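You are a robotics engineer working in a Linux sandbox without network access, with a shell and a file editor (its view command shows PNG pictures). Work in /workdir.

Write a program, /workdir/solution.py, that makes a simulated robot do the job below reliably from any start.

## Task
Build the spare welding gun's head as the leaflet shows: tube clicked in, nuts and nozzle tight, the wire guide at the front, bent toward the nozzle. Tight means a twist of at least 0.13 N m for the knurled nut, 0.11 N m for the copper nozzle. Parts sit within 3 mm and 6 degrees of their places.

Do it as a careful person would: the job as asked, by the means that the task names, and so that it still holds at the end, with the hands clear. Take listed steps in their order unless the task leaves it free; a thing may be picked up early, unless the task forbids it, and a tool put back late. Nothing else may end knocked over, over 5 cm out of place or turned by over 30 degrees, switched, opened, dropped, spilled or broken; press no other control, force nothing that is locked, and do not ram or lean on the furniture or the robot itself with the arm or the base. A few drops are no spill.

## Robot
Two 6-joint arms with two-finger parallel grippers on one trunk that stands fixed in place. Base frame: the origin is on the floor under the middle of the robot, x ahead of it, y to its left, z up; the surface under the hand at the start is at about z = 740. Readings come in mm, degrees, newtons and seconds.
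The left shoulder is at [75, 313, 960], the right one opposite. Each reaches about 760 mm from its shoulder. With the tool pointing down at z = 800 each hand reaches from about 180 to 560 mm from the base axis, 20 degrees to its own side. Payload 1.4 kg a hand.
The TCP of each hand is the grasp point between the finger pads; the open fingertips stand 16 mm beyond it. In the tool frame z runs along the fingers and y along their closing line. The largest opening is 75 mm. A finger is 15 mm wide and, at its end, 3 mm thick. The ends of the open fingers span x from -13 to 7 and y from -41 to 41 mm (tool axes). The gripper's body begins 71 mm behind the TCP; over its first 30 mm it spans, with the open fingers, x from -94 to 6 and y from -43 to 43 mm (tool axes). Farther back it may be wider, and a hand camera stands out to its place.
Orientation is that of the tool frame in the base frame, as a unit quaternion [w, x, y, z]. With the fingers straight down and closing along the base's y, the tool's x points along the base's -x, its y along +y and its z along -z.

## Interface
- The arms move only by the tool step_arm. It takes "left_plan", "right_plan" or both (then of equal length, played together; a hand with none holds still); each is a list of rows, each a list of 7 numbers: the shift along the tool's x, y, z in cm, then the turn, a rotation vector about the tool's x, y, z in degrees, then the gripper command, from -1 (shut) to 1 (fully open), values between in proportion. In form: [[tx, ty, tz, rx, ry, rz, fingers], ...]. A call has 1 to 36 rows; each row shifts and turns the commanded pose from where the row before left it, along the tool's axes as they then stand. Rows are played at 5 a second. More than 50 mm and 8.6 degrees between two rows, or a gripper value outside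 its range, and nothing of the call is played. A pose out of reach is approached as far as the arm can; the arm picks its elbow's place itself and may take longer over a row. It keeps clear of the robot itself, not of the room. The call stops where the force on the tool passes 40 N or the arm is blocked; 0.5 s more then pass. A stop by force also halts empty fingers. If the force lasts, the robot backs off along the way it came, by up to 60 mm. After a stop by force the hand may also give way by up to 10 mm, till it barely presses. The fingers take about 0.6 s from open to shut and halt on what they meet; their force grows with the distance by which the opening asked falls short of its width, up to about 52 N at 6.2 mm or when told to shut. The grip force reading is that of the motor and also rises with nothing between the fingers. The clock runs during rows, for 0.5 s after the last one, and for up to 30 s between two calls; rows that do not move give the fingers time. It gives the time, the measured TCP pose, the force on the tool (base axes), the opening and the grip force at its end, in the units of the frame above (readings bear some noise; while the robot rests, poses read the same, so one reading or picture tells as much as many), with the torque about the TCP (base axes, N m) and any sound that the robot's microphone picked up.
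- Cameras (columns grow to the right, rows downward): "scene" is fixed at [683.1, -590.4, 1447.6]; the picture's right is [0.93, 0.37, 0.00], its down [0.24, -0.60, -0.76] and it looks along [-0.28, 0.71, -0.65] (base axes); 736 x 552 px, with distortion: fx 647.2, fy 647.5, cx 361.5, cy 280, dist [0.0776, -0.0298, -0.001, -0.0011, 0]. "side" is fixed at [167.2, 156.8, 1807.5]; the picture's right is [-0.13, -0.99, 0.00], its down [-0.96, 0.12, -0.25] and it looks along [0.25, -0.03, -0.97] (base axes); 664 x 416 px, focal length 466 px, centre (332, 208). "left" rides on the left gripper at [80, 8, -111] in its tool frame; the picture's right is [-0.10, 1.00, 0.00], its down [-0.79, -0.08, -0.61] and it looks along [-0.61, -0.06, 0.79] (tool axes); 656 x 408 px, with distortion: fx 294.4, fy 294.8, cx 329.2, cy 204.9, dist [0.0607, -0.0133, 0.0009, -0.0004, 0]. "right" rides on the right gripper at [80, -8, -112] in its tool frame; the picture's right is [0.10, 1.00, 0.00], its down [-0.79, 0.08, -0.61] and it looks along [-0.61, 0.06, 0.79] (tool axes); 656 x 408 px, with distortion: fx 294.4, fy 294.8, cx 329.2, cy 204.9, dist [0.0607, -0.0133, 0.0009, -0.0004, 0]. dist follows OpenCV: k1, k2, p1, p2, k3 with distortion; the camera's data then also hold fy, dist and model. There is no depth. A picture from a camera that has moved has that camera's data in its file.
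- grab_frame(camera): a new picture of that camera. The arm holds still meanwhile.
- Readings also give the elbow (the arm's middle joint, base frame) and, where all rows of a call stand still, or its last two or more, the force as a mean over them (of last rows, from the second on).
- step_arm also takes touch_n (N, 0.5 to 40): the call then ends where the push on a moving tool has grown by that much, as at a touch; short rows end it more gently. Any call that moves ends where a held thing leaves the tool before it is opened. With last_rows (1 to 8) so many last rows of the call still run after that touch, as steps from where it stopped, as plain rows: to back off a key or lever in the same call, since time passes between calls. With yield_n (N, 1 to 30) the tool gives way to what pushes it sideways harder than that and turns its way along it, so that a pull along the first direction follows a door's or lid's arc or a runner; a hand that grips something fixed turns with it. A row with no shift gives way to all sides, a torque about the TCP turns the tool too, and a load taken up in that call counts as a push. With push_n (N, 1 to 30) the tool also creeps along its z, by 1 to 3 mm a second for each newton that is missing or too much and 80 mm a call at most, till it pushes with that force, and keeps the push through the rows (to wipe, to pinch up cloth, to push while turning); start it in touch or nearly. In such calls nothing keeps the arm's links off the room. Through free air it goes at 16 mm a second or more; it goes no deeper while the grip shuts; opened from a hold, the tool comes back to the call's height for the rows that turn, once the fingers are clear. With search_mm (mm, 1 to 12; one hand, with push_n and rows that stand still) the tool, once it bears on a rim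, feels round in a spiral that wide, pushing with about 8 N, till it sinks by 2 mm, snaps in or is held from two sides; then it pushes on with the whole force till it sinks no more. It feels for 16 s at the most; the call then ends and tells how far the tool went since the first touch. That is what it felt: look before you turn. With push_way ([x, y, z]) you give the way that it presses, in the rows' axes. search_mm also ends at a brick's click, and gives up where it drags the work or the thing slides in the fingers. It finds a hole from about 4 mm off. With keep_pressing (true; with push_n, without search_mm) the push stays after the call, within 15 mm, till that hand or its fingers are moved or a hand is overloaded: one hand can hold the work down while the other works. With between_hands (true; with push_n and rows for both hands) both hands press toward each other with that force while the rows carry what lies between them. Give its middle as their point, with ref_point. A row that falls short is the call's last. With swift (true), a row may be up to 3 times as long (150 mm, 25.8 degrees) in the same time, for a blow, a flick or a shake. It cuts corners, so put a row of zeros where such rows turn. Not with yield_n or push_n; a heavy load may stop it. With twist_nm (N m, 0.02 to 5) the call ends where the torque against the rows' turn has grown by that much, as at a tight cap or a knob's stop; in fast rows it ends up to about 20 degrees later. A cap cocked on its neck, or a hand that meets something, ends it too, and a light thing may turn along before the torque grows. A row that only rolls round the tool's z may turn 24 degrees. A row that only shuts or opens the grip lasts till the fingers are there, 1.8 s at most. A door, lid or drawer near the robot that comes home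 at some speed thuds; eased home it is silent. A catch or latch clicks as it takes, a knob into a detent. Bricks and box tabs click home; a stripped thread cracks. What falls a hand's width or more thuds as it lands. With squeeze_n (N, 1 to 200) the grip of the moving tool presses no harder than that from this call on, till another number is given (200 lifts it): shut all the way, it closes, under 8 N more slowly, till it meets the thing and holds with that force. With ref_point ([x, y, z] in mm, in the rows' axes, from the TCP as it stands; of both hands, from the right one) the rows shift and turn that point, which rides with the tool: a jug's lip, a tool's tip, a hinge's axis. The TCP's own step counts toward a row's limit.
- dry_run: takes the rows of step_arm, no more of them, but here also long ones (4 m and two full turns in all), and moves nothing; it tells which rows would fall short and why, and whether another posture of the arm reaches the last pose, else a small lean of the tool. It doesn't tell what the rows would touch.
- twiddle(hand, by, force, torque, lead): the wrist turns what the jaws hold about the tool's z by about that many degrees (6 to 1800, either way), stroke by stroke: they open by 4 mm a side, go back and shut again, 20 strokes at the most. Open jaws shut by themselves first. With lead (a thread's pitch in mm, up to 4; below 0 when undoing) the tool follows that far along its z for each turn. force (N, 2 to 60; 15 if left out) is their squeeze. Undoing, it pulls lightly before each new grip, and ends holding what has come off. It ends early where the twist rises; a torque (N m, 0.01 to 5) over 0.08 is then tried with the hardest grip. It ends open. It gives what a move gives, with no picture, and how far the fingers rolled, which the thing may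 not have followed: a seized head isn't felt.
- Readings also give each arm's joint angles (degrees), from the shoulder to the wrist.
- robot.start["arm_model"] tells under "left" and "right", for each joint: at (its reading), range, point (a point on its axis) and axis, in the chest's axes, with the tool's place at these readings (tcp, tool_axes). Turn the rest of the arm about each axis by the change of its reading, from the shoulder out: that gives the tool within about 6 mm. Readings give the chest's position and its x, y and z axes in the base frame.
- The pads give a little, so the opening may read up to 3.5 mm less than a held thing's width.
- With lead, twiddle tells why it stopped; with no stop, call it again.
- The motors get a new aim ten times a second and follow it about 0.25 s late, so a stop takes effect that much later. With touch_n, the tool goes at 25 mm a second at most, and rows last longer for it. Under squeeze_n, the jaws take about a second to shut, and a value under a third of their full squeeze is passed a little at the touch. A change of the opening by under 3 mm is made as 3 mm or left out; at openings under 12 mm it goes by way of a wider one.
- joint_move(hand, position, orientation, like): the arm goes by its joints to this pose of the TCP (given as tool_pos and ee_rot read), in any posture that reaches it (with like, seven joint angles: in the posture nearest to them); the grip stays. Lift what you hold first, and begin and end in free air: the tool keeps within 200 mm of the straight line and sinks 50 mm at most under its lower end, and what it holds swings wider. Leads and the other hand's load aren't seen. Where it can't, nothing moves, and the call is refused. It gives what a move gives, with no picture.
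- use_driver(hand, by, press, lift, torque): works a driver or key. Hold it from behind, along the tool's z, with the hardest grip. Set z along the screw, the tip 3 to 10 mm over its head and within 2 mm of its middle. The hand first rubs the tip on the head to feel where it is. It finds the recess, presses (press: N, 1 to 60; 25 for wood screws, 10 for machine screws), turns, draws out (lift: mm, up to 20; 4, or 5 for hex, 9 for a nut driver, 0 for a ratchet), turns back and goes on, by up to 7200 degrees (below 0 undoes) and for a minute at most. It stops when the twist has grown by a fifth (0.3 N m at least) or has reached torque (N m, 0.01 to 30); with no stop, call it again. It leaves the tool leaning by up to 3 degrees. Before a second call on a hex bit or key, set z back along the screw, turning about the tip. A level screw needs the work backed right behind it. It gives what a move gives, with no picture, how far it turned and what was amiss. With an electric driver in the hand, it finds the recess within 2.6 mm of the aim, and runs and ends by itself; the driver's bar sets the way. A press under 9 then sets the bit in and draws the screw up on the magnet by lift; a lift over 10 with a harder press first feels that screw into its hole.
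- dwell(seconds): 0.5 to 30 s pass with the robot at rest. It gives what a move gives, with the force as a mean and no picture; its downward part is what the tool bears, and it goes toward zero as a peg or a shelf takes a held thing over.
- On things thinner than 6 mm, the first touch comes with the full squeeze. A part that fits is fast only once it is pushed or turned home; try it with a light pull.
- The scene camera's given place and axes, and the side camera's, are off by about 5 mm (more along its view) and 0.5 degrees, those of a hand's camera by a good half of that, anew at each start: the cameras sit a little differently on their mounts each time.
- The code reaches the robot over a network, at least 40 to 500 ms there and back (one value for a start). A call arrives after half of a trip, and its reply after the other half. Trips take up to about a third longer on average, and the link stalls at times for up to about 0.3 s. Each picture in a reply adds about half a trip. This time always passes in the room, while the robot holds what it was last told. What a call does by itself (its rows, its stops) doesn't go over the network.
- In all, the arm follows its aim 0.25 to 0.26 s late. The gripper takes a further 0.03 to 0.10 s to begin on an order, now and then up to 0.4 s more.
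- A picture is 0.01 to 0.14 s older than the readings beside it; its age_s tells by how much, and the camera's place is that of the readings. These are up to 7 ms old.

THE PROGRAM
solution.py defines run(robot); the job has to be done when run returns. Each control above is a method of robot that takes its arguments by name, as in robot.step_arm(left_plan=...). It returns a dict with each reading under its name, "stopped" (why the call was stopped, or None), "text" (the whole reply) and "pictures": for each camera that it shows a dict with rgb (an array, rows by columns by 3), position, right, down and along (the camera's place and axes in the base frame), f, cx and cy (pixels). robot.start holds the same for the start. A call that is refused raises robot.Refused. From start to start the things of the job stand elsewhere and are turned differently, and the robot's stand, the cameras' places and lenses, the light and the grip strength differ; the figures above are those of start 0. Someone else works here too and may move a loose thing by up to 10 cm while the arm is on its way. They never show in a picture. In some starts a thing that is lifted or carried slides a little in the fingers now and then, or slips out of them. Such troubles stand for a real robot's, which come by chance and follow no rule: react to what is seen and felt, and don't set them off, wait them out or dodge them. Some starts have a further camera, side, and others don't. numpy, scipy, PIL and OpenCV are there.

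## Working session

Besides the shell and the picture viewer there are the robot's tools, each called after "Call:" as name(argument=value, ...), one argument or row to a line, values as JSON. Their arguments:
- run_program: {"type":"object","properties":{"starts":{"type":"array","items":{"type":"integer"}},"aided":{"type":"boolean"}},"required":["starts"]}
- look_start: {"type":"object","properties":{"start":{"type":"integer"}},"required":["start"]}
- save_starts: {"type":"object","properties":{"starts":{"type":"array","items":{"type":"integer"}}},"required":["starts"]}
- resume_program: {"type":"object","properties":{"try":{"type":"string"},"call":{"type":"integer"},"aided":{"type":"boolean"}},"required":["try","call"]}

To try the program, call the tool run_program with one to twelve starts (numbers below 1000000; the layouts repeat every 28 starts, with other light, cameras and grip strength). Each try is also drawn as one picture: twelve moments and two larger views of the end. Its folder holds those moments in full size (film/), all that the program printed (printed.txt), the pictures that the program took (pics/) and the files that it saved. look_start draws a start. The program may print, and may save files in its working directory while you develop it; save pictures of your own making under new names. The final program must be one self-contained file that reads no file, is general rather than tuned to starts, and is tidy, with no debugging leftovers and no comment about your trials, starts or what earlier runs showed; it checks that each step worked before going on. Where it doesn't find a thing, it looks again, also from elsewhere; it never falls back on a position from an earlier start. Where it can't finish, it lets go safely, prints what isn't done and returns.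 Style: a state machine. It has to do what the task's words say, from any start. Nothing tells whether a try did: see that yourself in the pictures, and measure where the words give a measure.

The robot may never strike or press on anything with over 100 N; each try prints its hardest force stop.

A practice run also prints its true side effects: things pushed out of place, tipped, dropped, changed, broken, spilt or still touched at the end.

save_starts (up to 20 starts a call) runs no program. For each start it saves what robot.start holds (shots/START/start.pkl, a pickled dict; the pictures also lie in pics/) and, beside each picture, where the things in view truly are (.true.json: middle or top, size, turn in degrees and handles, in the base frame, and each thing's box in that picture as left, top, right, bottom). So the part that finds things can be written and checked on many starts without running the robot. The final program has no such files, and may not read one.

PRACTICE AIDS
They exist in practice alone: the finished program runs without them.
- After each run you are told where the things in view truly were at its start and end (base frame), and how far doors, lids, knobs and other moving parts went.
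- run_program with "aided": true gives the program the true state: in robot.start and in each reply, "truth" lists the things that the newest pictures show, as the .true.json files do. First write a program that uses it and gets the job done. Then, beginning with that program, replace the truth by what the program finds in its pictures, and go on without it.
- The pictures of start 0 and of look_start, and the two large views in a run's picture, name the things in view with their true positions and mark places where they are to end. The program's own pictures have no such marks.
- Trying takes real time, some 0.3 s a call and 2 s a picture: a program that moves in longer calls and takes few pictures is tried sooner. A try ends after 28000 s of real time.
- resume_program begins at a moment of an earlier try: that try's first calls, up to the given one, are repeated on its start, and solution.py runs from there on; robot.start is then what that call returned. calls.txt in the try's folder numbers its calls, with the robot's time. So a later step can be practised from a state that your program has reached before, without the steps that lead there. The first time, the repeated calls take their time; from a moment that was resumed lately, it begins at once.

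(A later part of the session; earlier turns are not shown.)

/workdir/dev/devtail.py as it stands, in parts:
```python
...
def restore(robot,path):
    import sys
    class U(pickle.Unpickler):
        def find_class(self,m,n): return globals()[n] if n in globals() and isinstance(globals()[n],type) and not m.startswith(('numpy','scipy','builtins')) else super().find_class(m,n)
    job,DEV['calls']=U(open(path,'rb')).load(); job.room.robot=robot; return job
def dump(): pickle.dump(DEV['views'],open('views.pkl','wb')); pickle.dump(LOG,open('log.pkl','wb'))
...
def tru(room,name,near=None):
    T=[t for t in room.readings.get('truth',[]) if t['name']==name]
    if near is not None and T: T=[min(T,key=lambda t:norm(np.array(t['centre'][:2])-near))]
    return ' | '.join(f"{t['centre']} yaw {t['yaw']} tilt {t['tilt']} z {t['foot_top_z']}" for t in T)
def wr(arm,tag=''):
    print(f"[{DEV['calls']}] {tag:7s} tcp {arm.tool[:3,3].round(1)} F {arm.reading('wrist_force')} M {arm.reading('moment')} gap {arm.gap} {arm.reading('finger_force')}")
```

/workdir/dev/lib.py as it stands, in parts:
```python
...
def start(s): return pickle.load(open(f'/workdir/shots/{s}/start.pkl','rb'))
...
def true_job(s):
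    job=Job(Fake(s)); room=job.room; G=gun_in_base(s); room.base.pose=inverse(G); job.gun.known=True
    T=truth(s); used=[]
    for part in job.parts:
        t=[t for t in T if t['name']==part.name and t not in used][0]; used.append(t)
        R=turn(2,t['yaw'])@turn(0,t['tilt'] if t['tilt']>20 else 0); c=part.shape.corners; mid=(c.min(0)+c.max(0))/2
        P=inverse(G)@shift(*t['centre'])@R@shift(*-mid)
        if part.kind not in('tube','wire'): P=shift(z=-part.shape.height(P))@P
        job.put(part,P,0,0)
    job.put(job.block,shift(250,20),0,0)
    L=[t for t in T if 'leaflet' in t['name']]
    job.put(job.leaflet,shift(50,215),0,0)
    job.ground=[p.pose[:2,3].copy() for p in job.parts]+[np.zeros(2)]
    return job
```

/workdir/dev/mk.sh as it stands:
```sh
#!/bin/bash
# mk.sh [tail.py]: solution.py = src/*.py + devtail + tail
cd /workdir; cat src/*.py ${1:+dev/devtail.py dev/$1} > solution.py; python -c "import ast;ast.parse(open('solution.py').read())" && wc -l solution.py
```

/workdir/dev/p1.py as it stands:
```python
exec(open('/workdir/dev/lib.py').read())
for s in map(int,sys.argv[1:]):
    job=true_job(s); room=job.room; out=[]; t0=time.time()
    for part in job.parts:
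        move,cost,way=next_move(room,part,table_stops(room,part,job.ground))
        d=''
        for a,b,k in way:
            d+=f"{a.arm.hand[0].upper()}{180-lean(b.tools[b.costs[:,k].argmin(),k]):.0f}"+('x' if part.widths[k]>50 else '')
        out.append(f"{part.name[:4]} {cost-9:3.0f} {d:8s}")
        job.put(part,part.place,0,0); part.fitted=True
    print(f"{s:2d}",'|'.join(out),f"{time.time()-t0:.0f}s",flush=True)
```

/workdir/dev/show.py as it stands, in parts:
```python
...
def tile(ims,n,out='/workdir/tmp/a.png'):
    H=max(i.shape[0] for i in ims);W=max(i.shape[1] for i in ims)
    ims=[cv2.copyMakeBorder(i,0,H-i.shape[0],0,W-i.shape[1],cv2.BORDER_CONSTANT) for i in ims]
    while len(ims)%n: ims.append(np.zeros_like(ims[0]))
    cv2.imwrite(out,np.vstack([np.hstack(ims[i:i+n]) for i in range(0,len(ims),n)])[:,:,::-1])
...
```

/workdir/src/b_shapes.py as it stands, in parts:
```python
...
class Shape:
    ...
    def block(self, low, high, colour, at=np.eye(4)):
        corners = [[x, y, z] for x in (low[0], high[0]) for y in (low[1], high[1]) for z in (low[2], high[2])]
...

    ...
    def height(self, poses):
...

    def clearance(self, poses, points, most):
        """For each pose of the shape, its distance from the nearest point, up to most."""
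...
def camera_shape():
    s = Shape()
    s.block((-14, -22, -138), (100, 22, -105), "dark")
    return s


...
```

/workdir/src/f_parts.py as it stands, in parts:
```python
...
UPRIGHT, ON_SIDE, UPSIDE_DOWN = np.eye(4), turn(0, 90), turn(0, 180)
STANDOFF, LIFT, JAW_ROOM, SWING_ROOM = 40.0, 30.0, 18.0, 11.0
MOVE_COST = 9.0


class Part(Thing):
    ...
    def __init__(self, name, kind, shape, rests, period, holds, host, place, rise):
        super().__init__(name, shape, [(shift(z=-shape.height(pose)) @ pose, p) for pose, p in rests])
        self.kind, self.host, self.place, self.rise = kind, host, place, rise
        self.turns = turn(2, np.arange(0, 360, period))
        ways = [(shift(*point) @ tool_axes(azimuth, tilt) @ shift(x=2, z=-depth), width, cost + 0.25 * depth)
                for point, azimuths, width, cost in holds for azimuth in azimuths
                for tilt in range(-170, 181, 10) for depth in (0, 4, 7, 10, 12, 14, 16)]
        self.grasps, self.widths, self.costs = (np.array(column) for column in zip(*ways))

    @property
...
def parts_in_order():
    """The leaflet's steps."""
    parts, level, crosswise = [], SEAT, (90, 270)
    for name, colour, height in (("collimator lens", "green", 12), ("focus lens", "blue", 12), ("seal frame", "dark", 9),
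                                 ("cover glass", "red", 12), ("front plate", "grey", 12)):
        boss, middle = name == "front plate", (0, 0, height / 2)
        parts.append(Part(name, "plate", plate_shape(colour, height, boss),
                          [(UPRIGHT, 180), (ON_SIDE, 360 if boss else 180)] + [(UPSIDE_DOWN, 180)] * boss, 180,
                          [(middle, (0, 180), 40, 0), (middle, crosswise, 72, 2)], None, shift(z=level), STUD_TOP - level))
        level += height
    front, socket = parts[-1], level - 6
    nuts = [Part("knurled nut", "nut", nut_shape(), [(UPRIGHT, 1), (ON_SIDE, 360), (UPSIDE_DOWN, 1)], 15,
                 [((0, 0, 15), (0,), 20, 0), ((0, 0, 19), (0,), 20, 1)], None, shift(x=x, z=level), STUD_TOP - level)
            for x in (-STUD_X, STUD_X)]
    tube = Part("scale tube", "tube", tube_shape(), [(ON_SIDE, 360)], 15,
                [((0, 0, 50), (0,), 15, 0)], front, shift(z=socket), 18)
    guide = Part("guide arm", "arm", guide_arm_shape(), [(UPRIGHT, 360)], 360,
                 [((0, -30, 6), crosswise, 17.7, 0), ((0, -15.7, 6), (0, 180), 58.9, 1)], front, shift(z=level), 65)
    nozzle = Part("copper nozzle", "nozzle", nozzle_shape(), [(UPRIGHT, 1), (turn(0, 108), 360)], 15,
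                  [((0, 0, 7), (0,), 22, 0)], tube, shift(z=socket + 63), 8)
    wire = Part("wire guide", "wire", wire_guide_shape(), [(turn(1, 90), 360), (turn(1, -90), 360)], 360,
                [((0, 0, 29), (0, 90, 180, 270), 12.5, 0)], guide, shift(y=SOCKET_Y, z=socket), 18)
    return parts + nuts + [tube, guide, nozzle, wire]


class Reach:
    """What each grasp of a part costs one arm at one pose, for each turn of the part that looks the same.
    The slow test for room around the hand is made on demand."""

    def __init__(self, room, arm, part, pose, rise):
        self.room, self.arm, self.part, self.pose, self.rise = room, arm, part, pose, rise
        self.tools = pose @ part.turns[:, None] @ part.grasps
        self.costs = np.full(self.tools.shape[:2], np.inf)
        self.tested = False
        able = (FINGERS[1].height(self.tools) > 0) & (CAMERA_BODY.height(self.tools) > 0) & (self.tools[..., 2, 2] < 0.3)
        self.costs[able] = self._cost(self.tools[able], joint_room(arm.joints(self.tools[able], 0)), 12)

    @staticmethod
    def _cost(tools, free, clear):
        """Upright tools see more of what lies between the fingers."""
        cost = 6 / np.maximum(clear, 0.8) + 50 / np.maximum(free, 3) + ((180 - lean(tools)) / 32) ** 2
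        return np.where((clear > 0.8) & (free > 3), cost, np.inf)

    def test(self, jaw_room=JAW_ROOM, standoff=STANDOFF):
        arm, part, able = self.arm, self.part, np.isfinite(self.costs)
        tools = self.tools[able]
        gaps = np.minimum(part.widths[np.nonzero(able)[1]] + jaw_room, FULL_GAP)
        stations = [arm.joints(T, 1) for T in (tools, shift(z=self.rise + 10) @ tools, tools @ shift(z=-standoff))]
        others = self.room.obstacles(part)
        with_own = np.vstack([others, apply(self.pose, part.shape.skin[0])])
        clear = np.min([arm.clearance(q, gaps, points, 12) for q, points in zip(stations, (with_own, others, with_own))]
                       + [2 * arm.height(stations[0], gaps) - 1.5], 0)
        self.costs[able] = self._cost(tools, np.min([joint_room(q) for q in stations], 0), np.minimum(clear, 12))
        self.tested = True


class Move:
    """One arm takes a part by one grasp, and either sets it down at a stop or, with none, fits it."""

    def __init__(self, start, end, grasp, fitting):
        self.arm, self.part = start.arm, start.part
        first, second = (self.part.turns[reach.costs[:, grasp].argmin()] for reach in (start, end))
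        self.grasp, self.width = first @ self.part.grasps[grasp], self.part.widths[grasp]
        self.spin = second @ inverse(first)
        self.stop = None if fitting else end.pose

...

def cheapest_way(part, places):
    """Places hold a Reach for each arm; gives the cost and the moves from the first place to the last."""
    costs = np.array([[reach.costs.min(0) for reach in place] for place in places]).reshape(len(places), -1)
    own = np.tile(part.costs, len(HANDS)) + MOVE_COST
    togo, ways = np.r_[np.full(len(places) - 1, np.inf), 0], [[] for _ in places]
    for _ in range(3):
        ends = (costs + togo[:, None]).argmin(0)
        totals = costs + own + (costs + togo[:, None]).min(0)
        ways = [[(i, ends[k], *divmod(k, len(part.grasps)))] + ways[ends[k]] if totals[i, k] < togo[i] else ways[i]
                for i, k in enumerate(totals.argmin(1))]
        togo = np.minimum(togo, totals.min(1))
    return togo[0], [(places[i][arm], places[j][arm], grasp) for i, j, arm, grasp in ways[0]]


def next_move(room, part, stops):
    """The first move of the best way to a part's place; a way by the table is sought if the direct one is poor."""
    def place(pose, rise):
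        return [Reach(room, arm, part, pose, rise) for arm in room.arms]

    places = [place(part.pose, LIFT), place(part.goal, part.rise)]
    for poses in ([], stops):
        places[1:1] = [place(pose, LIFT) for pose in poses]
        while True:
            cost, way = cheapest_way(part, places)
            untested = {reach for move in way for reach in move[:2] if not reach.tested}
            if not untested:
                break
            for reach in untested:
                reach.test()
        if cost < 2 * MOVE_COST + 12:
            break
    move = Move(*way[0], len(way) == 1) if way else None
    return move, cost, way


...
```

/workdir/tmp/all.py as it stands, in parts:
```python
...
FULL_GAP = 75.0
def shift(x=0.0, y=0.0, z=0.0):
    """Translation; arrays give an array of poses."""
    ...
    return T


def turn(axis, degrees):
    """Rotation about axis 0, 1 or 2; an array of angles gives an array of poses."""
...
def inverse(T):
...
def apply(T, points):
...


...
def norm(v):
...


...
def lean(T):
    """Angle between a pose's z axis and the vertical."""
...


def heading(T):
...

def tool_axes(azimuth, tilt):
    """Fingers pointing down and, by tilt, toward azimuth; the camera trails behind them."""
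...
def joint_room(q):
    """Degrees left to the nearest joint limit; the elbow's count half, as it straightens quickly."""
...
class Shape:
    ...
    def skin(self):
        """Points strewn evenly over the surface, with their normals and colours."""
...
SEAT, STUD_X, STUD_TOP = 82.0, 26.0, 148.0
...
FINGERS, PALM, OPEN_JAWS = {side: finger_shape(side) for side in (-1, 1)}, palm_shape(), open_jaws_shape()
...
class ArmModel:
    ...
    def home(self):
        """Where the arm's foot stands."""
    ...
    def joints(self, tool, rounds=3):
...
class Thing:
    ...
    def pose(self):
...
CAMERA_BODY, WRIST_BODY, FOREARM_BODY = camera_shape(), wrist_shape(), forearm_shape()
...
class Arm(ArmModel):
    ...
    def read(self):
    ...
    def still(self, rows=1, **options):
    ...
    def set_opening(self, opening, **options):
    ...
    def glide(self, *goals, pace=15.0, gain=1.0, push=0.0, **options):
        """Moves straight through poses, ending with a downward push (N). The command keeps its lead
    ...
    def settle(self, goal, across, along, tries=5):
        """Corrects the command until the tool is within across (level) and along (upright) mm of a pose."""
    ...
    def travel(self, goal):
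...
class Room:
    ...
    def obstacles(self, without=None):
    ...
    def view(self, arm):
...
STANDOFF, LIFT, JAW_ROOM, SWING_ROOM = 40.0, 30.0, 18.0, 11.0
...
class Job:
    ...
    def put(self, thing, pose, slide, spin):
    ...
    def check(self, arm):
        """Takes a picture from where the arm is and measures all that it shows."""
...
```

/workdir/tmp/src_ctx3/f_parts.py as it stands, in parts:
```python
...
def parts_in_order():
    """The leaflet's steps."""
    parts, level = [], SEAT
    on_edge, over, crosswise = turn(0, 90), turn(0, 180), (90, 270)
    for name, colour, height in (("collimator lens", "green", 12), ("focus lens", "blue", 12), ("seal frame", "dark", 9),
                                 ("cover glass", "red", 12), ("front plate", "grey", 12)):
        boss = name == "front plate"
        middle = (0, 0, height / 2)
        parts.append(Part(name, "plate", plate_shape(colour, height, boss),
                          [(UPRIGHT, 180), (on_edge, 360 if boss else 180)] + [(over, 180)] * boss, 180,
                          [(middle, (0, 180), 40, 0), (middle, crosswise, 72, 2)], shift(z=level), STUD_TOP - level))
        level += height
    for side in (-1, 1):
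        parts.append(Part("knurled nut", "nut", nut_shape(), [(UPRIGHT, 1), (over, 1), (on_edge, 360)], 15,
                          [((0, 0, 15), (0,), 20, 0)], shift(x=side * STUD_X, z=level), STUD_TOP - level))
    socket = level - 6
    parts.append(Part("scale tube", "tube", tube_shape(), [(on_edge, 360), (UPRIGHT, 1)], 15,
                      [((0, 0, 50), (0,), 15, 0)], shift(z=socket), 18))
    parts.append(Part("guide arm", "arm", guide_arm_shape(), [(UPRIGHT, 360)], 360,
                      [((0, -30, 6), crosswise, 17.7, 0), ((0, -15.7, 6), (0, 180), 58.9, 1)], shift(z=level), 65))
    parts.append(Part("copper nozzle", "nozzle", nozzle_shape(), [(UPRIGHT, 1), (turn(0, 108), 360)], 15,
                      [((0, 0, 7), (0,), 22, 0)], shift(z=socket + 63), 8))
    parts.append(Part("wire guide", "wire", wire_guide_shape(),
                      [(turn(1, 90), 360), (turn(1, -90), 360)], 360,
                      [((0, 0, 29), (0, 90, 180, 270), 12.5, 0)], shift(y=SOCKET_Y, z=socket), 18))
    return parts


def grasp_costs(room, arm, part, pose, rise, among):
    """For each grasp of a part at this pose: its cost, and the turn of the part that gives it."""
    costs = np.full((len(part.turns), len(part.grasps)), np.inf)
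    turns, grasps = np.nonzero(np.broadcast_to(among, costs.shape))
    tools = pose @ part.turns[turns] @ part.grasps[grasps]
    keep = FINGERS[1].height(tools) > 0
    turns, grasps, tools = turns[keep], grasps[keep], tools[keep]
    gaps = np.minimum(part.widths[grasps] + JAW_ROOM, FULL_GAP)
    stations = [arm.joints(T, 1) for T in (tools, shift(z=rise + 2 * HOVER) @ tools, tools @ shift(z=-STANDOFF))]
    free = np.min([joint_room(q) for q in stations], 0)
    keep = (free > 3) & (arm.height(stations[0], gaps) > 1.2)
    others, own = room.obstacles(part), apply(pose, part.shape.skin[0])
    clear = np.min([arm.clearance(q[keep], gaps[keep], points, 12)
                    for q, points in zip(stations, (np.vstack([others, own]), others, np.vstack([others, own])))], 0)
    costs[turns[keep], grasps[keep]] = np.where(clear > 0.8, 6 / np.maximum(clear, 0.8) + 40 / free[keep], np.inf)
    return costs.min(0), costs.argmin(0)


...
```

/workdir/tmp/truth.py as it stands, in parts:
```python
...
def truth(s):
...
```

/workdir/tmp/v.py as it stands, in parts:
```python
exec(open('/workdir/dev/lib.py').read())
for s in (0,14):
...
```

View /workdir/tmp/a.png

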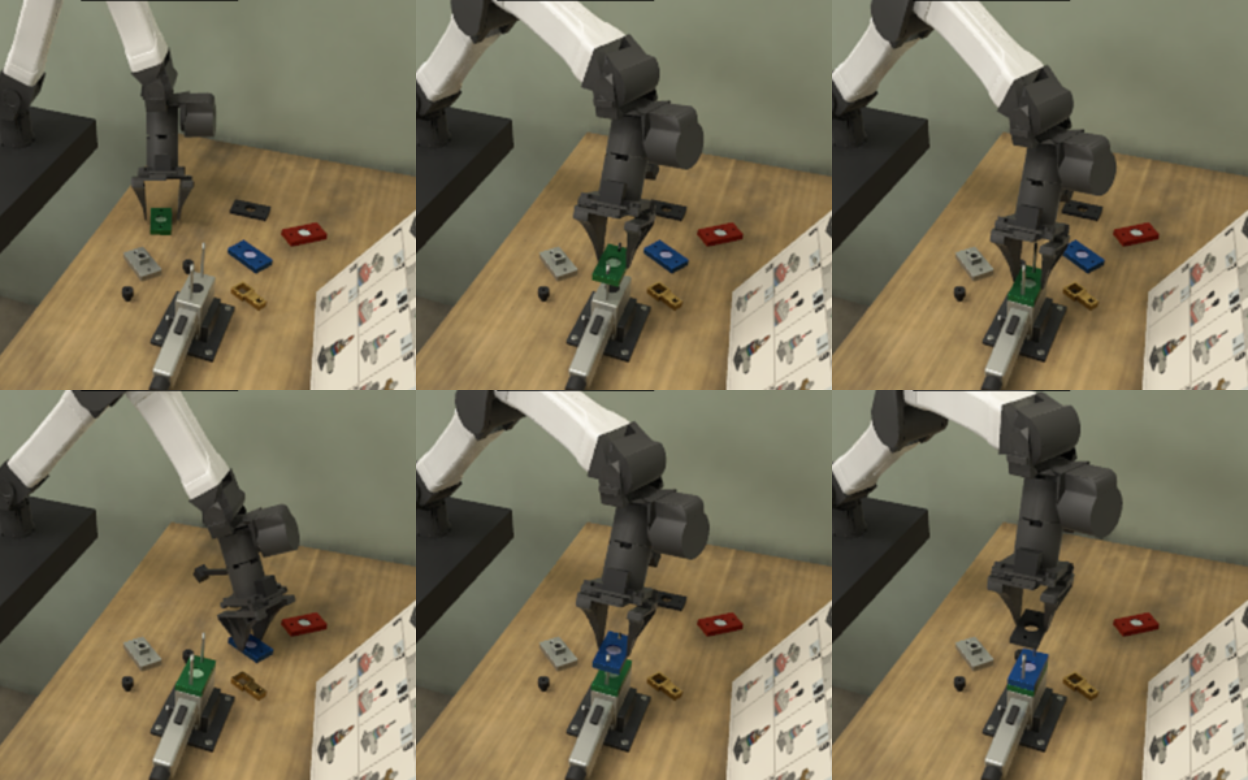

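```bash
cd /workdir; python - <<'E'
p='/workdir/src/b_shapes.py'; s=open(p).read()
s=s.replace('''    s.block((-14, -22, -138), (100, 22, -105), "dark")
''','''    s.block((-14, -12, -129), (85, 12, -115), "dark")
    s.block((-12, -21, -24), (12, 21, 1), "dark", shift(80, 0, -111.4) @ turn(1, -37.5))
''')
open(p,'w').write(s)
E
cat > dev/s1.py <<'E'
def run(robot):
    job=restore(robot,'/workdir/runs/010_start0/ck_survey.pkl'); room=job.room
    for a in room.arms: a.aim=a.command; a.push=0
    arm=room.arms[0]
    try:
      for i,hold,az0,skew,tilt,depth in ((0,(0,0,6),0,-36,20,10),(3,(0,0,6),0,-36,45,8),(2,(18,0,4.5),0,24,30,12),(8,(0,-30,6),90,-36,40,10)):
        part=job.parts[i]
        c=[part.pose@turn(2,t)@shift(*hold)@tool_axes(az0+skew+b,tilt)@shift(x=2,z=-depth) for t in ((0,180) if i<8 else (0,)) for b in (0,180)]
        tool=max(c,key=lambda T:joint_room(arm.joints(T))); tool=shift(z=max(0,1.8-FINGERS[1].height(tool)))@tool
        print(part.name,joint_room(arm.joints(tool)),arm.clearance(arm.joints(tool)[None],75,room.obstacles(),12))
        arm.opening=75 if i<8 else 50
        arm.travel(arm.joints(tool@shift(z=-STANDOFF))); job.check(arm); print(tru(room,part.name))
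        arm.glide(tool @ shift(z=-14)); arm.settle(tool @ shift(z=-14), 1.0, 3.0); arm.glide(tool, pace=8); arm.settle(tool, 1.5, 1.0)
        arm.set_opening(0, squeeze_n=30); arm.still(2); wr(arm); room.view(arm); print(tru(room,part.name))
        arm.glide(shift(z=20)@tool); room.view(arm); print(tru(room,part.name),arm.gap)
        arm.glide(tool); arm.set_opening(75); arm.glide(tool@shift(z=-STANDOFF)); part.known=False
    finally: dump()
E
dev/mk.sh s1.py
```

```text
1560 solution.py
```

Call:
resume_program(
  try="010_start0",
  call=27,
  aided=true,
)

```text
start 0: the program ran to its end; ended at 109 s after 57 calls; force stops 0; side effects: none; picture: runs/031_start0/film.png
truly, at the start (base frame, mm): collimator lens middle [354.0, 302.0, 746.0], turned 110.0 degrees; focus lens middle [538.0, 261.0, 746.0], turned 149.0 degrees; seal frame middle [503.0, 400.0, 744.0], turned 180.0 degrees; cover glass middle [614.0, 359.0, 746.0], turned 39.0 degrees; front plate middle [368.0, 173.0, 752.0], turned -41.0 degrees; guide arm middle [563.0, 161.0, 746.0], turned 60.0 degrees; wire guide middle [561.0, -182.0, 800.0], turned -90.0 degrees; knurled nut middle [448.0, 187.0, 750.0], turned -75.0 degrees; knurled nut middle [378.0, 87.0, 750.0], turned 177.0 degrees; scale tube middle [483.0, -182.0, 783.0], turned -90.0 degrees; copper nozzle middle [397.0, -244.0, 749.0], turned 171.0 degrees; blue work t-shirt middle [496.0, -558.0, 777.0], its own corners (two of the hem, then the upper outer ends) [[398.0, -598.0, 742.0], [491.0, -525.0, 743.0], [405.0, -445.0, 741.0], [448.0, -615.0, 741.0]], the middle of its top edge [603.0, -456.0, 742.0], 14% lying open
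truly, at the end (base frame, mm): collimator lens middle [357.0, 299.0, 746.0], turned 75.0 degrees; focus lens middle [538.0, 261.0, 746.0], turned 149.0 degrees; seal frame middle [508.0, 397.0, 744.0], turned -156.0 degrees; cover glass middle [620.0, 361.0, 746.0], turned 3.0 degrees; front plate middle [368.0, 173.0, 752.0], turned -41.0 degrees; guide arm middle [571.0, 167.0, 746.0], turned 25.0 degrees; wire guide middle [561.0, -182.0, 800.0], turned -90.0 degrees; knurled nut middle [448.0, 187.0, 750.0], turned -75.0 degrees; knurled nut middle [378.0, 87.0, 750.0], turned 177.0 degrees; scale tube middle [483.0, -182.0, 783.0], turned -90.0 degrees; copper nozzle middle [397.0, -244.0, 749.0], turned 171.0 degrees; gun leaflet middle [785.0, 16.0, 873.0], turned -83.0 degrees; blue work t-shirt middle [496.0, -558.0, 777.0], its own corners (two of the hem, then the upper outer ends) [[398.0, -598.0, 742.0], [491.0, -525.0, 743.0], [405.0, -445.0, 741.0], [448.0, -615.0, 741.0]], the middle of its top edge [603.0, -456.0, 742.0], 14% lying open
collimator lens 20.72396275846046 [4.23]
[354.0, 302.0, 746.0] yaw 110.0 tilt 0 z [740.0, 752.0]
[37]         tcp [-229.  -145.7   17.6] F [ 1.1 -0.1  1.2] M [ 0.03  0.03 -0.05] gap 39.7 26.2
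[353.0, 299.0, 746.0] yaw 74.0 tilt 0 z [740.0, 752.0]
[349.0, 300.0, 763.0] yaw 74.0 tilt 1 z [757.0, 770.0] 39.7
cover glass 37.44928681678523 [3.71]
[614.0, 359.0, 746.0] yaw 39.0 tilt 0 z [740.0, 752.0]
[49]         tcp [-292.   112.3   19.1] F [-1.5 -0.8  1.3] M [0.04 0.03 0.02] gap 39.4 29.9
[622.0, 361.0, 746.0] yaw 3.0 tilt 0 z [740.0, 752.0]
[609.0, 359.0, 749.0] yaw 4.0 tilt 3 z [741.0, 757.0] 39.4
seal frame 33.874864832390465 [8.55]
[503.0, 400.0, 744.0] yaw 180.0 tilt 0 z [740.0, 749.0]
[62]         tcp [-329.2   15.6   18. ] F [-0.5 -0.2  0.4] M [ 0.   -0.04  0.01] gap 39.4 30.4
[507.0, 395.0, 745.0] yaw -157.0 tilt 0 z [740.0, 749.0]
[504.0, 394.0, 759.0] yaw -157.0 tilt 1 z [754.0, 764.0] 39.4
guide arm 28.91204214365891 [5.48]
[563.0, 161.0, 746.0] yaw 60.0 tilt 0 z [740.0, 752.0]
[78]         tcp [-92.2  74.3  18. ] F [0.7 0.7 0. ] M [ 0.01  0.01 -0.03] gap 17.3 31.2
[569.0, 166.0, 746.0] yaw 25.0 tilt 0 z [740.0, 752.0]
[562.0, 168.0, 755.0] yaw 26.0 tilt 2 z [748.0, 762.0] 17.3
```

```bash
cd /workdir; python - <<'E'
p='/workdir/src/f_parts.py'; s=open(p).read()
def rep(a,b,cnt=1):
    global s
    assert s.count(a)>=1,a
    s=s.replace(a,b)
rep('''MOVE_COST = 9.0
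''','''TILTS, DEPTHS = [*range(-170, 30, 10), *range(25, 60, 5), *range(60, 181, 10)], (0, 4, 7, 10, 12, 14, 16)
SKEWS, MOVE_COST = np.arange(-36, 37, 12), 9.0
''')
rep('''        ways = [(shift(*point) @ tool_axes(azimuth, tilt) @ shift(x=2, z=-depth), width, cost + 0.25 * depth)
                for point, azimuths, width, cost in holds for azimuth in azimuths
                for tilt in range(-170, 181, 10) for depth in (0, 4, 7, 10, 12, 14, 16)]
        self.grasps, self.widths, self.costs = (np.array(column) for column in zip(*ways))
''','''        ways = [(shift(*point), tool_axes(azimuth, tilt) @ shift(x=2, z=-depth), width, cost + 0.25 * depth)
                for point, azimuths, width, cost in holds for azimuth in azimuths for tilt in TILTS for depth in DEPTHS]
        self.holds, self.hands, self.widths, self.costs = (np.array(column) for column in zip(*ways))
''')
rep('''[(middle, (0, 180), 40, 0), (middle, crosswise, 72, 2)], None, shift(z=level), STUD_TOP - level))''',
'''[(middle, (0,), 40, 0), ((-18, 0, height / 2), (0,), 40, 6), (middle, (90,), 72, 3)],
                          None, shift(z=level), STUD_TOP - level))''')
rep('''[((0, -30, 6), crosswise, 17.7, 0), ((0, -15.7, 6), (0, 180), 58.9, 1)], front, shift(z=level), 65)''',
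'''[((0, -30, 6), (90, 270), 17.7, 0), ((0, 0, 6), (90, 270), 27.5, 1), ((0, -15.7, 6), (0, 180), 58.9, 1)],
                 front, shift(z=level), 65)''')
rep('parts, level, crosswise = [], SEAT, (90, 270)','parts, level = [], SEAT')
old=s[s.index('class Reach:'):s.index('def cheapest_way')]
new='''class Reach:
    """What each grasp of a part costs one arm at one pose. There is a row for each turn of the part that looks
    the same, and for each skew of the jaws, which a flat part gives up as they shut.
    The slow test for room around the hand is made on demand."""

    def __init__(self, room, arm, part, pose, rise, skews=(0,), jaw_room=JAW_ROOM):
        self.room, self.arm, self.part, self.pose, self.rise = room, arm, part, pose, rise
        self.turns, skews = np.repeat(part.turns, len(skews), 0), np.tile(skews, len(part.turns))[:, None]
        self.tools = pose @ self.turns[:, None] @ part.holds @ turn(2, skews) @ part.hands
        self.openings = np.minimum(part.widths + jaw_room + 0.55 * np.abs(skews), FULL_GAP)
        self.skews = np.broadcast_to(np.abs(skews), self.openings.shape)
        self.costs = np.full(self.openings.shape, np.inf)
        self.tested = False
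        able = (FINGERS[1].height(self.tools) > 0) & (CAMERA_BODY.height(self.tools) > 0) & (self.tools[..., 2, 2] < 0.3)
        able &= (self.skews == 0) | (part.widths < 50)
        self._rate(able, joint_room(arm.joints(self.tools[able], 0)), 12)

    def _rate(self, able, free, clear):
        """Upright tools see more of what lies between the fingers."""
        cost = 6 / np.maximum(clear, 0.8) + 50 / np.maximum(free, 3) + ((180 - lean(self.tools[able])) / 32) ** 2
        self.costs[able] = np.where((clear > 0.8) & (free > 3), cost + self.skews[able] / 6, np.inf)

    def test(self, standoff=STANDOFF):
        arm, able = self.arm, np.isfinite(self.costs)
        tools, gaps = self.tools[able], self.openings[able]
        stations = [arm.joints(T, 1) for T in (tools, shift(z=self.rise + 10) @ tools, tools @ shift(z=-standoff))]
        others = self.room.obstacles(self.part)
        with_own = np.vstack([others, apply(self.pose, self.part.shape.skin[0])])
        clear = np.min([arm.clearance(q, gaps, points, 12) for q, points in zip(stations, (with_own, others, with_own))]
                       + [2 * arm.height(stations[0], gaps) - 1.5], 0)
        self._rate(able, np.min([joint_room(q) for q in stations], 0), np.minimum(clear, 12))
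        self.tested = True


class Move:
    """One arm takes a part by one grasp, and either sets it down at a stop or, with none, fits it."""

    def __init__(self, start, end, k, fitting):
        self.arm, self.part = start.arm, start.part
        first, second = start.costs[:, k].argmin(), end.costs[:, k].argmin()
        self.approach, self.opening = inverse(start.pose) @ start.tools[first, k], start.openings[first, k]
        self.grasp, self.width = start.turns[first] @ self.part.holds[k] @ self.part.hands[k], self.part.widths[k]
        self.skew = start.skews[first, k]
        self.spin = end.turns[second] @ inverse(start.turns[first])
        self.stop = None if fitting else end.pose

    @property
    def goal(self):
        return (self.part.goal if self.stop is None else self.stop) @ self.spin


'''
s=s.replace(old,new)
rep('len(part.grasps)','len(part.costs)')
rep('''    def place(pose, rise):
        return [Reach(room, arm, part, pose, rise) for arm in room.arms]

    places = [place(part.pose, LIFT), place(part.goal, part.rise)]
''','''    def place(*where):
        return [Reach(room, arm, part, *where) for arm in room.arms]

    flat = part.kind in ("plate", "arm") and abs(part.pose[2, 2]) > 0.9
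    places = [place(part.pose, LIFT, SKEWS if flat else (0,)), place(part.goal, part.rise)]
''')
open(p,'w').write(s)
p='/workdir/dev/p1.py'; s=open(p).read()
rep("""            d+=f"{a.arm.hand[0].upper()}{180-lean(b.tools[b.costs[:,k].argmin(),k]):.0f}"+('x' if part.widths[k]>50 else '')""",
"""            sk=a.skews[a.costs[:,k].argmin(),k]
            d+=f"{a.arm.hand[0].upper()}{180-lean(b.tools[b.costs[:,k].argmin(),k]):.0f}"+('x' if part.widths[k]>50 else '')+('o' if part.kind=='plate' and part.holds[k][0,3]<-9 else '')+('/'*int(sk/12))""")
rep('''out.append(f"{part.name[:4]} {cost-9:3.0f} {d:8s}")''','''out.append(f"{part.name[:2]} {cost-9:3.0f} {d:8s}")''')
open(p,'w').write(s)
E
export OMP_NUM_THREADS=1; (python dev/p1.py $(seq 0 13) > tmp/p1a.txt &  python dev/p1.py $(seq 14 27) > tmp/p1b.txt; wait); cat tmp/p1a.txt tmp/p1b.txt | sed 's/  */ /g; s/|kn.*|sc/|sc/'
```

```text
 0 co 13 L20 |fo 13 L25 |se 16 L20 |co 15 L25 |fr 14 L20 |sc 9 R40 |gu 34 L20L20 |co 14 R80 |wi 13 R35 14s
 1 co 15 L30 |fo inf |se 23 L30/// |co 24 L30// |fr 25 L30x |sc 10 R40 |gu 27 L30/// |co 16 L35 |wi 13 R40 11s
 2 co 19 L20// |fo 13 L20 |se 16 L20 |co 16 L30 |fr 13 L20 |sc 9 R40 |gu 42 R30xL20 |co 12 L30 |wi 13 R35 19s
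 3 co 24 L30// |fo 16 L30 |se 20 L20 |co 17 L30 |fr 16 L30 |sc 8 R35 |gu 16 R30 |co 14 L35 |wi 12 R30 12s
 4 co 9 L0 |fo 11 L0 |se 10 L10 |co 9 L10 |fr 11 L20 |sc 7 L30 |gu 14 L20/ |co 12 L30 |wi 17 L50 13s
 5 co 31 L0R25 |fo 32 L20R20 |se 34 L0R10 |co 44 L30xR10 |fr 39 L30R20 |sc 6 R25 |gu 18 R25/// |co 18 R80 |wi 10 R25 19s
 6 co 23 R30 |fo 17 L30 |se 23 L20x |co 17 L30 |fr 21 L30 |sc 8 R35 |gu 13 L25 |co 13 R35 |wi 12 R30 14s
 7 co 21 L30x |fo 17 L30 |se 23 L20x |co 17 L30 |fr 16 L30 |sc 8 R35 |gu 38 R25L25 |co 14 R80 |wi 12 R30 17s
 8 co 13 L25 |fo 12 L20 |se inf |co 13 L20 |fr 16 L25/ |sc 9 R40 |gu inf |co 12 L30 |wi 13 R35 13s
 9 co 30 L0R20 |fo 13 R20 |se 31 R30/// |co 13 R20 |fr 22 R30o |sc 6 R25 |gu 18 R30x |co 12 R25 |wi 10 R25 15s
10 co 16 L30 |fo 18 L30 |se inf |co inf |fr 17 L30 |sc 8 R35 |gu inf |co 17 R90 |wi 12 R30 15s
11 co inf |fo 21 L30x |se 23 L30/// |co 14 L30 |fr 20 L30x |sc 11 R45 |gu 15 L30 |co 13 L35 |wi 15 R45 10s
12 co 17 L30 |fo 17 L30 |se inf |co 17 L30 |fr 16 L30 |sc 8 R35 |gu 15 R30 |co 14 R80 |wi 12 R30 13s
13 co 21 L30 |fo 16 L30 |se inf |co 16 L30 |fr 17 L30 |sc 8 R35 |gu 15 R30 |co 14 R35 |wi 12 R30 12s
14 co 13 R20 |fo 42 L30/R20 |se inf |co 20 R20// |fr 32 L20R20 |sc 6 R25 |gu 11 R20 |co 11 R25 |wi 10 R25 15s
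15 co 17 L25/ |fo 11 L10 |se 11 L10 |co 12 L10 |fr 18 L30/ |sc 9 L40 |gu 28 R0L20 |co 11 L25 |wi 16 R50 12s
16 co 16 L30 |fo 16 L30 |se 18 L30 |co 17 L30 |fr 16 L30 |sc 8 R35 |gu 30 R0L25 |co 13 L30 |wi 12 R30 16s
17 co 16 L30 |fo inf |se 19 L30 |co 16 L30 |fr 16 L30 |sc 8 R35 |gu 34 R20L25 |co 16 R80 |wi 12 R30 19s
18 co 22 L30x |fo 17 L30 |se 20 L30 |co 16 L30 |fr 17 L30 |sc 8 R35 |gu 39 R20//L25|co 13 R35 |wi 12 R30 20s
19 co 16 L30 |fo 16 L30 |se 48 R20xL30 |co 16 L30 |fr 18 L30 |sc 8 R35 |gu 14 L25 |co 14 R35 |wi 12 R30 15s
20 co 13 R20 |fo 13 R25 |se 17 R30 |co 30 L0R20 |fr 34 L10/R20 |sc 6 R25 |gu 17 R30 |co 12 R25 |wi 10 R25 14s
21 co 13 L20 |fo 12 L20 |se 27 L20o |co 14 L25 |fr 54 R30o/L20|sc 9 R40 |gu 32 R20L20 |co 11 L25 |wi 13 R35 19s
22 co 16 L30 |fo 23 L30x |se 11 L10 |co 11 L10 |fr 12 L10 |sc 9 L40 |gu inf |co 12 L30 |wi 16 R50 11s
23 co 16 L30 |fo 17 L30 |se 33 L30// |co 16 L30 |fr inf |sc 8 R35 |gu 13 L25 |co 16 R70 |wi 12 R30 15s
24 co inf |fo 13 R20 |se 16 R20 |co 33 L10R20 |fr 30 L0R20 |sc 6 R25 |gu 14 R20 |co 19 R60 |wi 10 R25 16s
25 co 14 L25 |fo 21 L30x |se 11 L10 |co 11 L20 |fr 13 L20 |sc 9 L40 |gu 18 L30x |co 11 L25 |wi 16 R50 10s
26 co 16 R30 |fo 22 L30x |se 18 R30 |co 32 L30o/ |fr 23 L30x |sc 7 R30 |gu 21 R25/ |co 17 R60 |wi 11 R30 14s
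27 co 18 L30 |fo 16 L30 |se 24 L20x |co 16 L30 |fr 19 L30 |sc 8 R35 |gu 16 R30 |co 15 R80 |wi 12 R30 12s
```

```bash
cd /workdir; cat > dev/p2.py <<'E'
exec(open('/workdir/dev/lib.py').read())
bad=[(1,1),(8,2),(8,8),(10,2),(10,3),(10,8),(11,0),(12,2),(13,2),(14,2),(17,1),(22,8),(23,4),(24,0)]
for s,i in bad:
    job=true_job(s); room=job.room
    for p in job.parts[:i]: job.put(p,p.place,0,0)
    part=job.parts[i]; B=apply(inverse(room.base.pose),part.pose[:3,3]); txt=''
    for arm in room.arms:
        d=part.pose[:2,3]-arm.home[:2]; az=math.degrees(math.atan2(d[1],d[0]))
        r=Reach(room,arm,part,part.pose,LIFT,SKEWS); ok=np.isfinite(r.costs); n0=ok.sum()
        txt+=f" | {arm.hand[0]} D {norm(d):.0f} rel {(heading(part.pose)-az+90)%180-90:4.0f} ik {n0}"
        if n0:
            tools=r.tools[ok]; q=arm.joints(tools); gaps=r.openings[ok]
            per={t.name[:4]:arm.clearance(q,gaps,apply(t.pose,t.shape.skin[0]),12) for t in room.things if t.known}
            per['table']=2*arm.height(q,gaps)-1.5; per['up']=joint_room(arm.joints(shift(z=40)@tools))-2.2; per['back']=joint_room(arm.joints(tools@shift(z=-40)))-2.2
            best=np.min(list(per.values()),0).argmax()
            txt+=f" tilt {180-lean(tools[best]):.0f} "+' '.join(f"{k}:{v[best]:.1f}" for k,v in per.items() if v[best]<1.5)
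    L=[t for t in truth(s) if 'leaflet' in t['name']]
    print(s,part.name[:5],'G',part.pose[:2,3].round(),txt,[t['centre'] for t in L])
E
python dev/p2.py
```

```text
1 focus G [ 56. 118.]  | l D 694 rel  -39 ik 0 | r D 660 rel   89 ik 1 tilt 40 gun:-3.0 table:-0.7 []
8 seal  G [-267.  185.]  | l D 624 rel  -12 ik 5 tilt 30 table:-1.3 | r D 890 rel  -55 ik 0 []
8 guide G [ 75. 138.]  | l D 653 rel  -90 ik 15 tilt 35 table:0.7 | r D 646 rel   35 ik 5 tilt 35 table:0.7 []
10 seal  G [-85. 127.]  | l D 598 rel   12 ik 22 tilt 25 table:0.0 | r D 694 rel  -42 ik 0 []
10 cover G [ 16. 123.]  | l D 635 rel  -16 ik 23 tilt 30 up:0.8 | r D 637 rel  -72 ik 3 tilt 35 table:0.4 up:-1.6 []
10 guide G [148. 160.]  | l D 737 rel  -75 ik 0 | r D 622 rel   53 ik 11 tilt 35 table:0.7 []
11 colli G [ 86. 105.]  | l D 673 rel  -88 ik 0 | r D 657 rel   39 ik 6 tilt 40 table:-0.7 up:1.0 []
12 seal  G [-224.  204.]  | l D 645 rel   45 ik 0 | r D 840 rel   -0 ik 0 []
13 seal  G [140. 131.]  | l D 708 rel  -25 ik 0 | r D 596 rel  -79 ik 3 tilt 25 table:0.0 up:-0.5 []
14 seal  G [ -3. 121.]  | l D 675 rel    9 ik 0 | r D 601 rel  -47 ik 9 tilt 30 focu:1.2 table:-1.3 up:-2.0 []
17 focus G [-22. 125.]  | l D 620 rel   79 ik 5 tilt 35 table:0.4 | r D 658 rel   23 ik 8 tilt 40 gun:-4.8 table:-0.7 []
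22 guide G [149.  29.]  | l D 572 rel   23 ik 64 tilt 20 gun:-0.6 table:0.9 | r D 539 rel  -42 ik 129 tilt 20 gun:-0.6 []
23 front G [ 18. 130.]  | l D 642 rel   21 ik 14 tilt 35 table:0.4 | r D 642 rel  -35 ik 11 tilt 35 gun:-1.4 table:0.4 []
24 colli G [ 44. 139.]  | l D 717 rel  -47 ik 0 | r D 603 rel   80 ik 7 tilt 35 table:0.4 []
```

```bash
cd /workdir; python - <<'E'
p='/workdir/src/f_parts.py'; s=open(p).read()
def rep(a,b,cnt=1):
    global s
    assert s.count(a)>=1,a
    s=s.replace(a,b)
rep('''STANDOFF, LIFT, JAW_ROOM, SWING_ROOM = 40.0, 30.0, 18.0, 11.0
''','''STANDOFF, MOVE_COST = 40.0, 9.0
''')
rep('''SKEWS, MOVE_COST = np.arange(-36, 37, 12), 9.0
''','''SQUARE, SWINGING = [(0, 18), (0, 9)], [(0, 11)]
SKEWED = SQUARE + [(skew, 14 + 0.6 * abs(skew)) for skew in (-45, -36, -24, -12, 12, 24, 36, 45)]
''')
rep('''        self.holds, self.hands, self.widths, self.costs = (np.array(column) for column in zip(*ways))
''','''        self.holds, self.hands, self.widths, self.costs = (np.array(column) for column in zip(*ways))
        lifts = 2.2 - FINGERS[1].height(self.holds @ self.hands)
        lifts *= (lifts > 0) & (lifts < 5) & (norm(self.hands[:, :3, 3]) > 13)
        self.hands, self.costs = shift(z=lifts) @ self.hands, self.costs + 0.25 * lifts
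''')
rep('''There is a row for each turn of the part that looks
    the same, and for each skew of the jaws, which a flat part gives up as they shut.
    The slow test''','''There is a row for each turn of the part that looks
    the same and each style of the jaws: their skew, to which a flat part turns as they shut, and their extra opening.
    The slow test''')
rep('def __init__(self, room, arm, part, pose, rise, skews=(0,), jaw_room=JAW_ROOM):','def __init__(self, room, arm, part, pose, rise, styles):')
rep('''        self.turns, skews = np.repeat(part.turns, len(skews), 0), np.tile(skews, len(part.turns))[:, None]
''','''        self.turns = np.repeat(part.turns, len(styles), 0)
        skews, extras = np.tile(styles, (len(part.turns), 1)).T[..., None]
''')
rep('part.widths + jaw_room + 0.55 * np.abs(skews)','part.widths + extras')
rep('''    def test(self, standoff=STANDOFF):''','''    def test(self):''')
rep('tools @ shift(z=-standoff)','tools @ shift(z=-STANDOFF)')
rep('''        self.skew = start.skews[first, k]
''','''        self.skew, self.lift, self.release = start.skews[first, k], start.rise + 10, end.openings[second, k]
''')
rep('''    flat = part.kind in ("plate", "arm") and abs(part.pose[2, 2]) > 0.9
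    places = [place(part.pose, LIFT, SKEWS if flat else (0,)), place(part.goal, part.rise)]
''','''    flat, raised = part.kind in ("plate", "arm") and abs(part.pose[2, 2]) > 0.9, part.shape.height(part.pose) > 4
    places = [place(part.pose, 22 * raised, SKEWED if flat else SQUARE), place(part.goal, part.rise, SQUARE)]
''')
rep('[place(pose, LIFT) for pose in poses]','[place(pose, 10, SQUARE[:1]) for pose in poses]')
open(p,'w').write(s)
p='/workdir/dev/lib.py'; s=open(p).read()
rep("job.put(job.leaflet,shift(50,215),0,0)","job.put(job.leaflet,shift(50,max(200,max(p.pose[1,3] for p in job.parts)+65)),0,0)")
open(p,'w').write(s)
E
export OMP_NUM_THREADS=1; (python dev/p1.py 1 8 10 11 12 13 21 > tmp/p1a.txt &  python dev/p1.py 14 17 22 23 24 26 5 > tmp/p1b.txt; wait); cat tmp/p1a.txt tmp/p1b.txt | sed 's/  */ /g; s/|kn.*|sc/|sc/'
```

```text
 1 co 15 L30 |fo inf |se 20 L50 |co 22 L40x |fr 20 L50 |sc 10 R40 |gu 15 L40 |co 15 L40 |wi 13 R40 23s
 8 co 13 L25 |fo 12 L20 |se 16 L40 |co 13 L20 |fr 16 L25/ |sc 9 R40 |gu 22 L45/// |co 12 L30 |wi 13 R35 28s
10 co 14 L35 |fo 16 L30 |se 16 L40 |co 17 L40 |fr 15 R40 |sc 8 R35 |gu 43 R45/L30 |co 17 R80 |wi 11 R30 37s
11 co 47 R45//L30|fo 18 L50 |se 20 L45 |co 14 L30 |fr 19 L45 |sc 11 R45 |gu 13 L35 |co 13 L35 |wi 14 R45 25s
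12 co 16 L30 |fo 16 L30 |se 20 L50/ |co 16 L30 |fr 15 L35 |sc 8 R35 |gu 14 R35 |co 14 R80 |wi 11 R30 32s
13 co 15 L40 |fo 15 L35 |se 22 R40x |co 15 L35 |fr 16 L30 |sc 8 R35 |gu 14 R35 |co 13 R35 |wi 11 R30 27s
21 co 13 L20 |fo 12 L20 |se 15 L35 |co 14 L25 |fr 23 R50// |sc 9 R40 |gu 23 R45/// |co 11 L25 |wi 13 R35 28s
14 co 13 R20 |fo 16 R45 |se 22 R40 |co 18 L50 |fr 18 L50 |sc 6 R25 |gu 11 R20 |co 11 R25 |wi 10 R30 25s
17 co 14 L35 |fo 22 R50/ |se 16 R40 |co 14 L35 |fr 15 L35 |sc 8 R35 |gu 34 R20L30 |co 16 R80 |wi 11 R30 38s
22 co 14 L35 |fo 21 L35x |se 11 L10 |co 11 L10 |fr 12 L10 |sc 9 L40 |gu inf |co 12 L25 |wi 15 R50 25s
23 co 14 L35 |fo 15 R40 |se 16 L40 |co 15 L35 |fr 24 L40/// |sc 8 R35 |gu 13 L30 |co 17 R80 |wi 11 R30 34s
24 co 23 R40/// |fo 13 R20 |se 13 R25 |co 18 L50 |fr 19 L45 |sc 6 R25 |gu 14 R20 |co 19 R60 |wi 10 R30 29s
26 co 15 R35 |fo 19 L45/ |se 16 R35 |co 17 L50 |fr 18 L40 |sc 7 R30 |gu 18 R25/ |co 17 R60 |wi 10 R30 33s
 5 co 18 R50 |fo 17 L50 |se 17 R45 |co 24 L45x |fr 17 L50 |sc 6 R25 |gu 18 R25/// |co 17 R80 |wi 10 R30 27s
```

```bash
cd /workdir; sed -i 's/^bad=.*/bad=[(1,1),(22,8),(11,0),(10,8)]/; s/part.pose,LIFT,SKEWS/part.pose,0,SKEWED/; s/shift(z=40)@tools/shift(z=10)@tools/' dev/p2.py; python dev/p2.py; python - <<'E'
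import cv2,numpy as np
a=cv2.imread('/workdir/shots/1/pics/000_scene.png');b=cv2.imread('/workdir/shots/22/pics/000_scene.png')
cv2.imwrite('/workdir/tmp/a.png',np.hstack([a[130:,200:],b[130:,200:]]))
E
```

```text
1 focus G [ 56. 118.]  | l D 694 rel  -39 ik 32 tilt 55  | r D 660 rel   89 ik 18 tilt 55 focu:-1.6 []
22 guide G [149.  29.]  | l D 572 rel   23 ik 234 tilt 30  | r D 539 rel  -42 ik 313 tilt 20 gun:-0.6 []
11 colli G [ 86. 105.]  | l D 673 rel  -88 ik 12 tilt 50 gun:-6.7 | r D 657 rel   39 ik 84 tilt 40  []
10 guide G [148. 160.]  | l D 737 rel  -75 ik 0 | r D 622 rel   53 ik 108 tilt 50  []
```

```bash
cd /workdir; cat > dev/p3.py <<'E'
exec(open('/workdir/dev/lib.py').read())
for s,i in [(1,1),(22,8)]:
    job=true_job(s); room=job.room
    for p in job.parts[:i]: job.put(p,p.place,0,0)
    part=job.parts[i]
    for arm in room.arms:
        r=Reach(room,arm,part,part.pose,0,SKEWED); ok=np.isfinite(r.costs); tools=r.tools[ok]; gaps=r.openings[ok]
        pts=np.vstack([room.obstacles(part),apply(part.pose,part.shape.skin[0])])
        st=[arm.joints(T) for T in (tools,shift(z=10)@tools,tools@shift(z=-40),tools@shift(z=-20),shift(z=40)@tools)]
        cl=np.array([arm.clearance(q,gaps,pts,12) for q in st]).T; jr=np.array([joint_room(q) for q in st]).T; h=arm.height(st[0],gaps)
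        k=np.argsort(-np.minimum(np.minimum(cl[:,0],2*h-1.5),jr[:,0]-2))[:4]
        for j in k: print(s,arm.hand,round(180-lean(tools[j])),r.skews[ok][j],gaps[j],part.holds[np.nonzero(ok)[1][j]][:3,3],cl[j],jr[j],h[j].round(1))
E
python dev/p3.py
```

```text
1 left 55 12.0 61.2 [-18.   0.   6.] [ 3.13  6.55 -7.56 -0.2   5.6 ] [10.38 10.54 19.21 15.33 10.53] 1.9
1 left 55 12.0 61.2 [-18.   0.   6.] [ 3.13  5.82 -7.56 -1.09  4.59] [10.93 11.08 19.56 15.75 11.07] 1.9
1 left 50 12.0 61.2 [-18.   0.   6.] [ 7.22  5.76 -4.96 -0.84  7.5 ] [ 3.46  3.53 14.69 10.23  2.85] 2.1
1 left 55 12.0 61.2 [0. 0. 6.] [ 0.49  4.76 -3.15  4.15  9.53] [ 4.8   5.04 16.17 11.55  5.04] 1.9
1 right 55 45.0 75.0 [0. 0. 6.] [-1.57  2.1  -8.78 -6.39 12.  ] [ 5.37  5.51 13.33 10.02  5.19] 1.9
1 right 55 45.0 75.0 [0. 0. 6.] [-1.57  3.35 -7.95 -5.47 12.  ] [ 4.79  4.94 13.03  9.64  4.61] 1.9
1 right 40 0.0 75.0 [0. 0. 6.] [-2.63  1.55 -0.07  4.58 12.  ] [ 5.26  5.07 15.32 11.17  3.64] 2.1
1 right 40 0.0 75.0 [0. 0. 6.] [-2.63  1.55 -0.07  4.58 12.  ] [ 5.26  5.07 15.32 11.17  3.64] 2.1
22 left 20 45.0 68.5 [0. 0. 6.] [-0.49 -0.27  3.93 -0.49  0.  ] [4.3  3.65 8.67 6.89 0.08] 3.1
22 left 20 45.0 68.5 [0. 0. 6.] [-0.49  0.    3.19 -0.49  0.  ] [ 3.91  3.25  8.44  6.61 -0.55] 2.2
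22 left 20 0.0 75.0 [  0.  -15.7   6. ] [-0.6   0.61 -0.6  -0.6  10.88] [ 7.43  6.96 10.98  9.49  4.68] 2.2
22 left 20 0.0 75.0 [  0.  -15.7   6. ] [-0.6   0.28 -0.6  -0.6  10.54] [ 7.71  7.24 11.17  9.71  4.98] 3.1
22 right 20 0.0 75.0 [  0.  -15.7   6. ] [-0.6   0.61 -0.6  -0.6  10.88] [10.77 10.37 12.52 11.82  8.59] 2.2
22 right 20 0.0 75.0 [  0.  -15.7   6. ] [-0.6   0.28 -0.6  -0.6  10.54] [10.92 10.53 12.63 11.95  8.74] 3.1
22 right 40 12.0 48.7 [0. 0. 6.] [-1.7  -2.69  2.04  0.28  2.01] [21.66 21.5  22.53 22.21 20.68] 2.2
22 right 55 0.0 45.5 [0. 0. 6.] [-1.76 -3.04 -0.03  0.72  2.17] [25.12 25.12 23.09 24.1  25.12] 2.0
```

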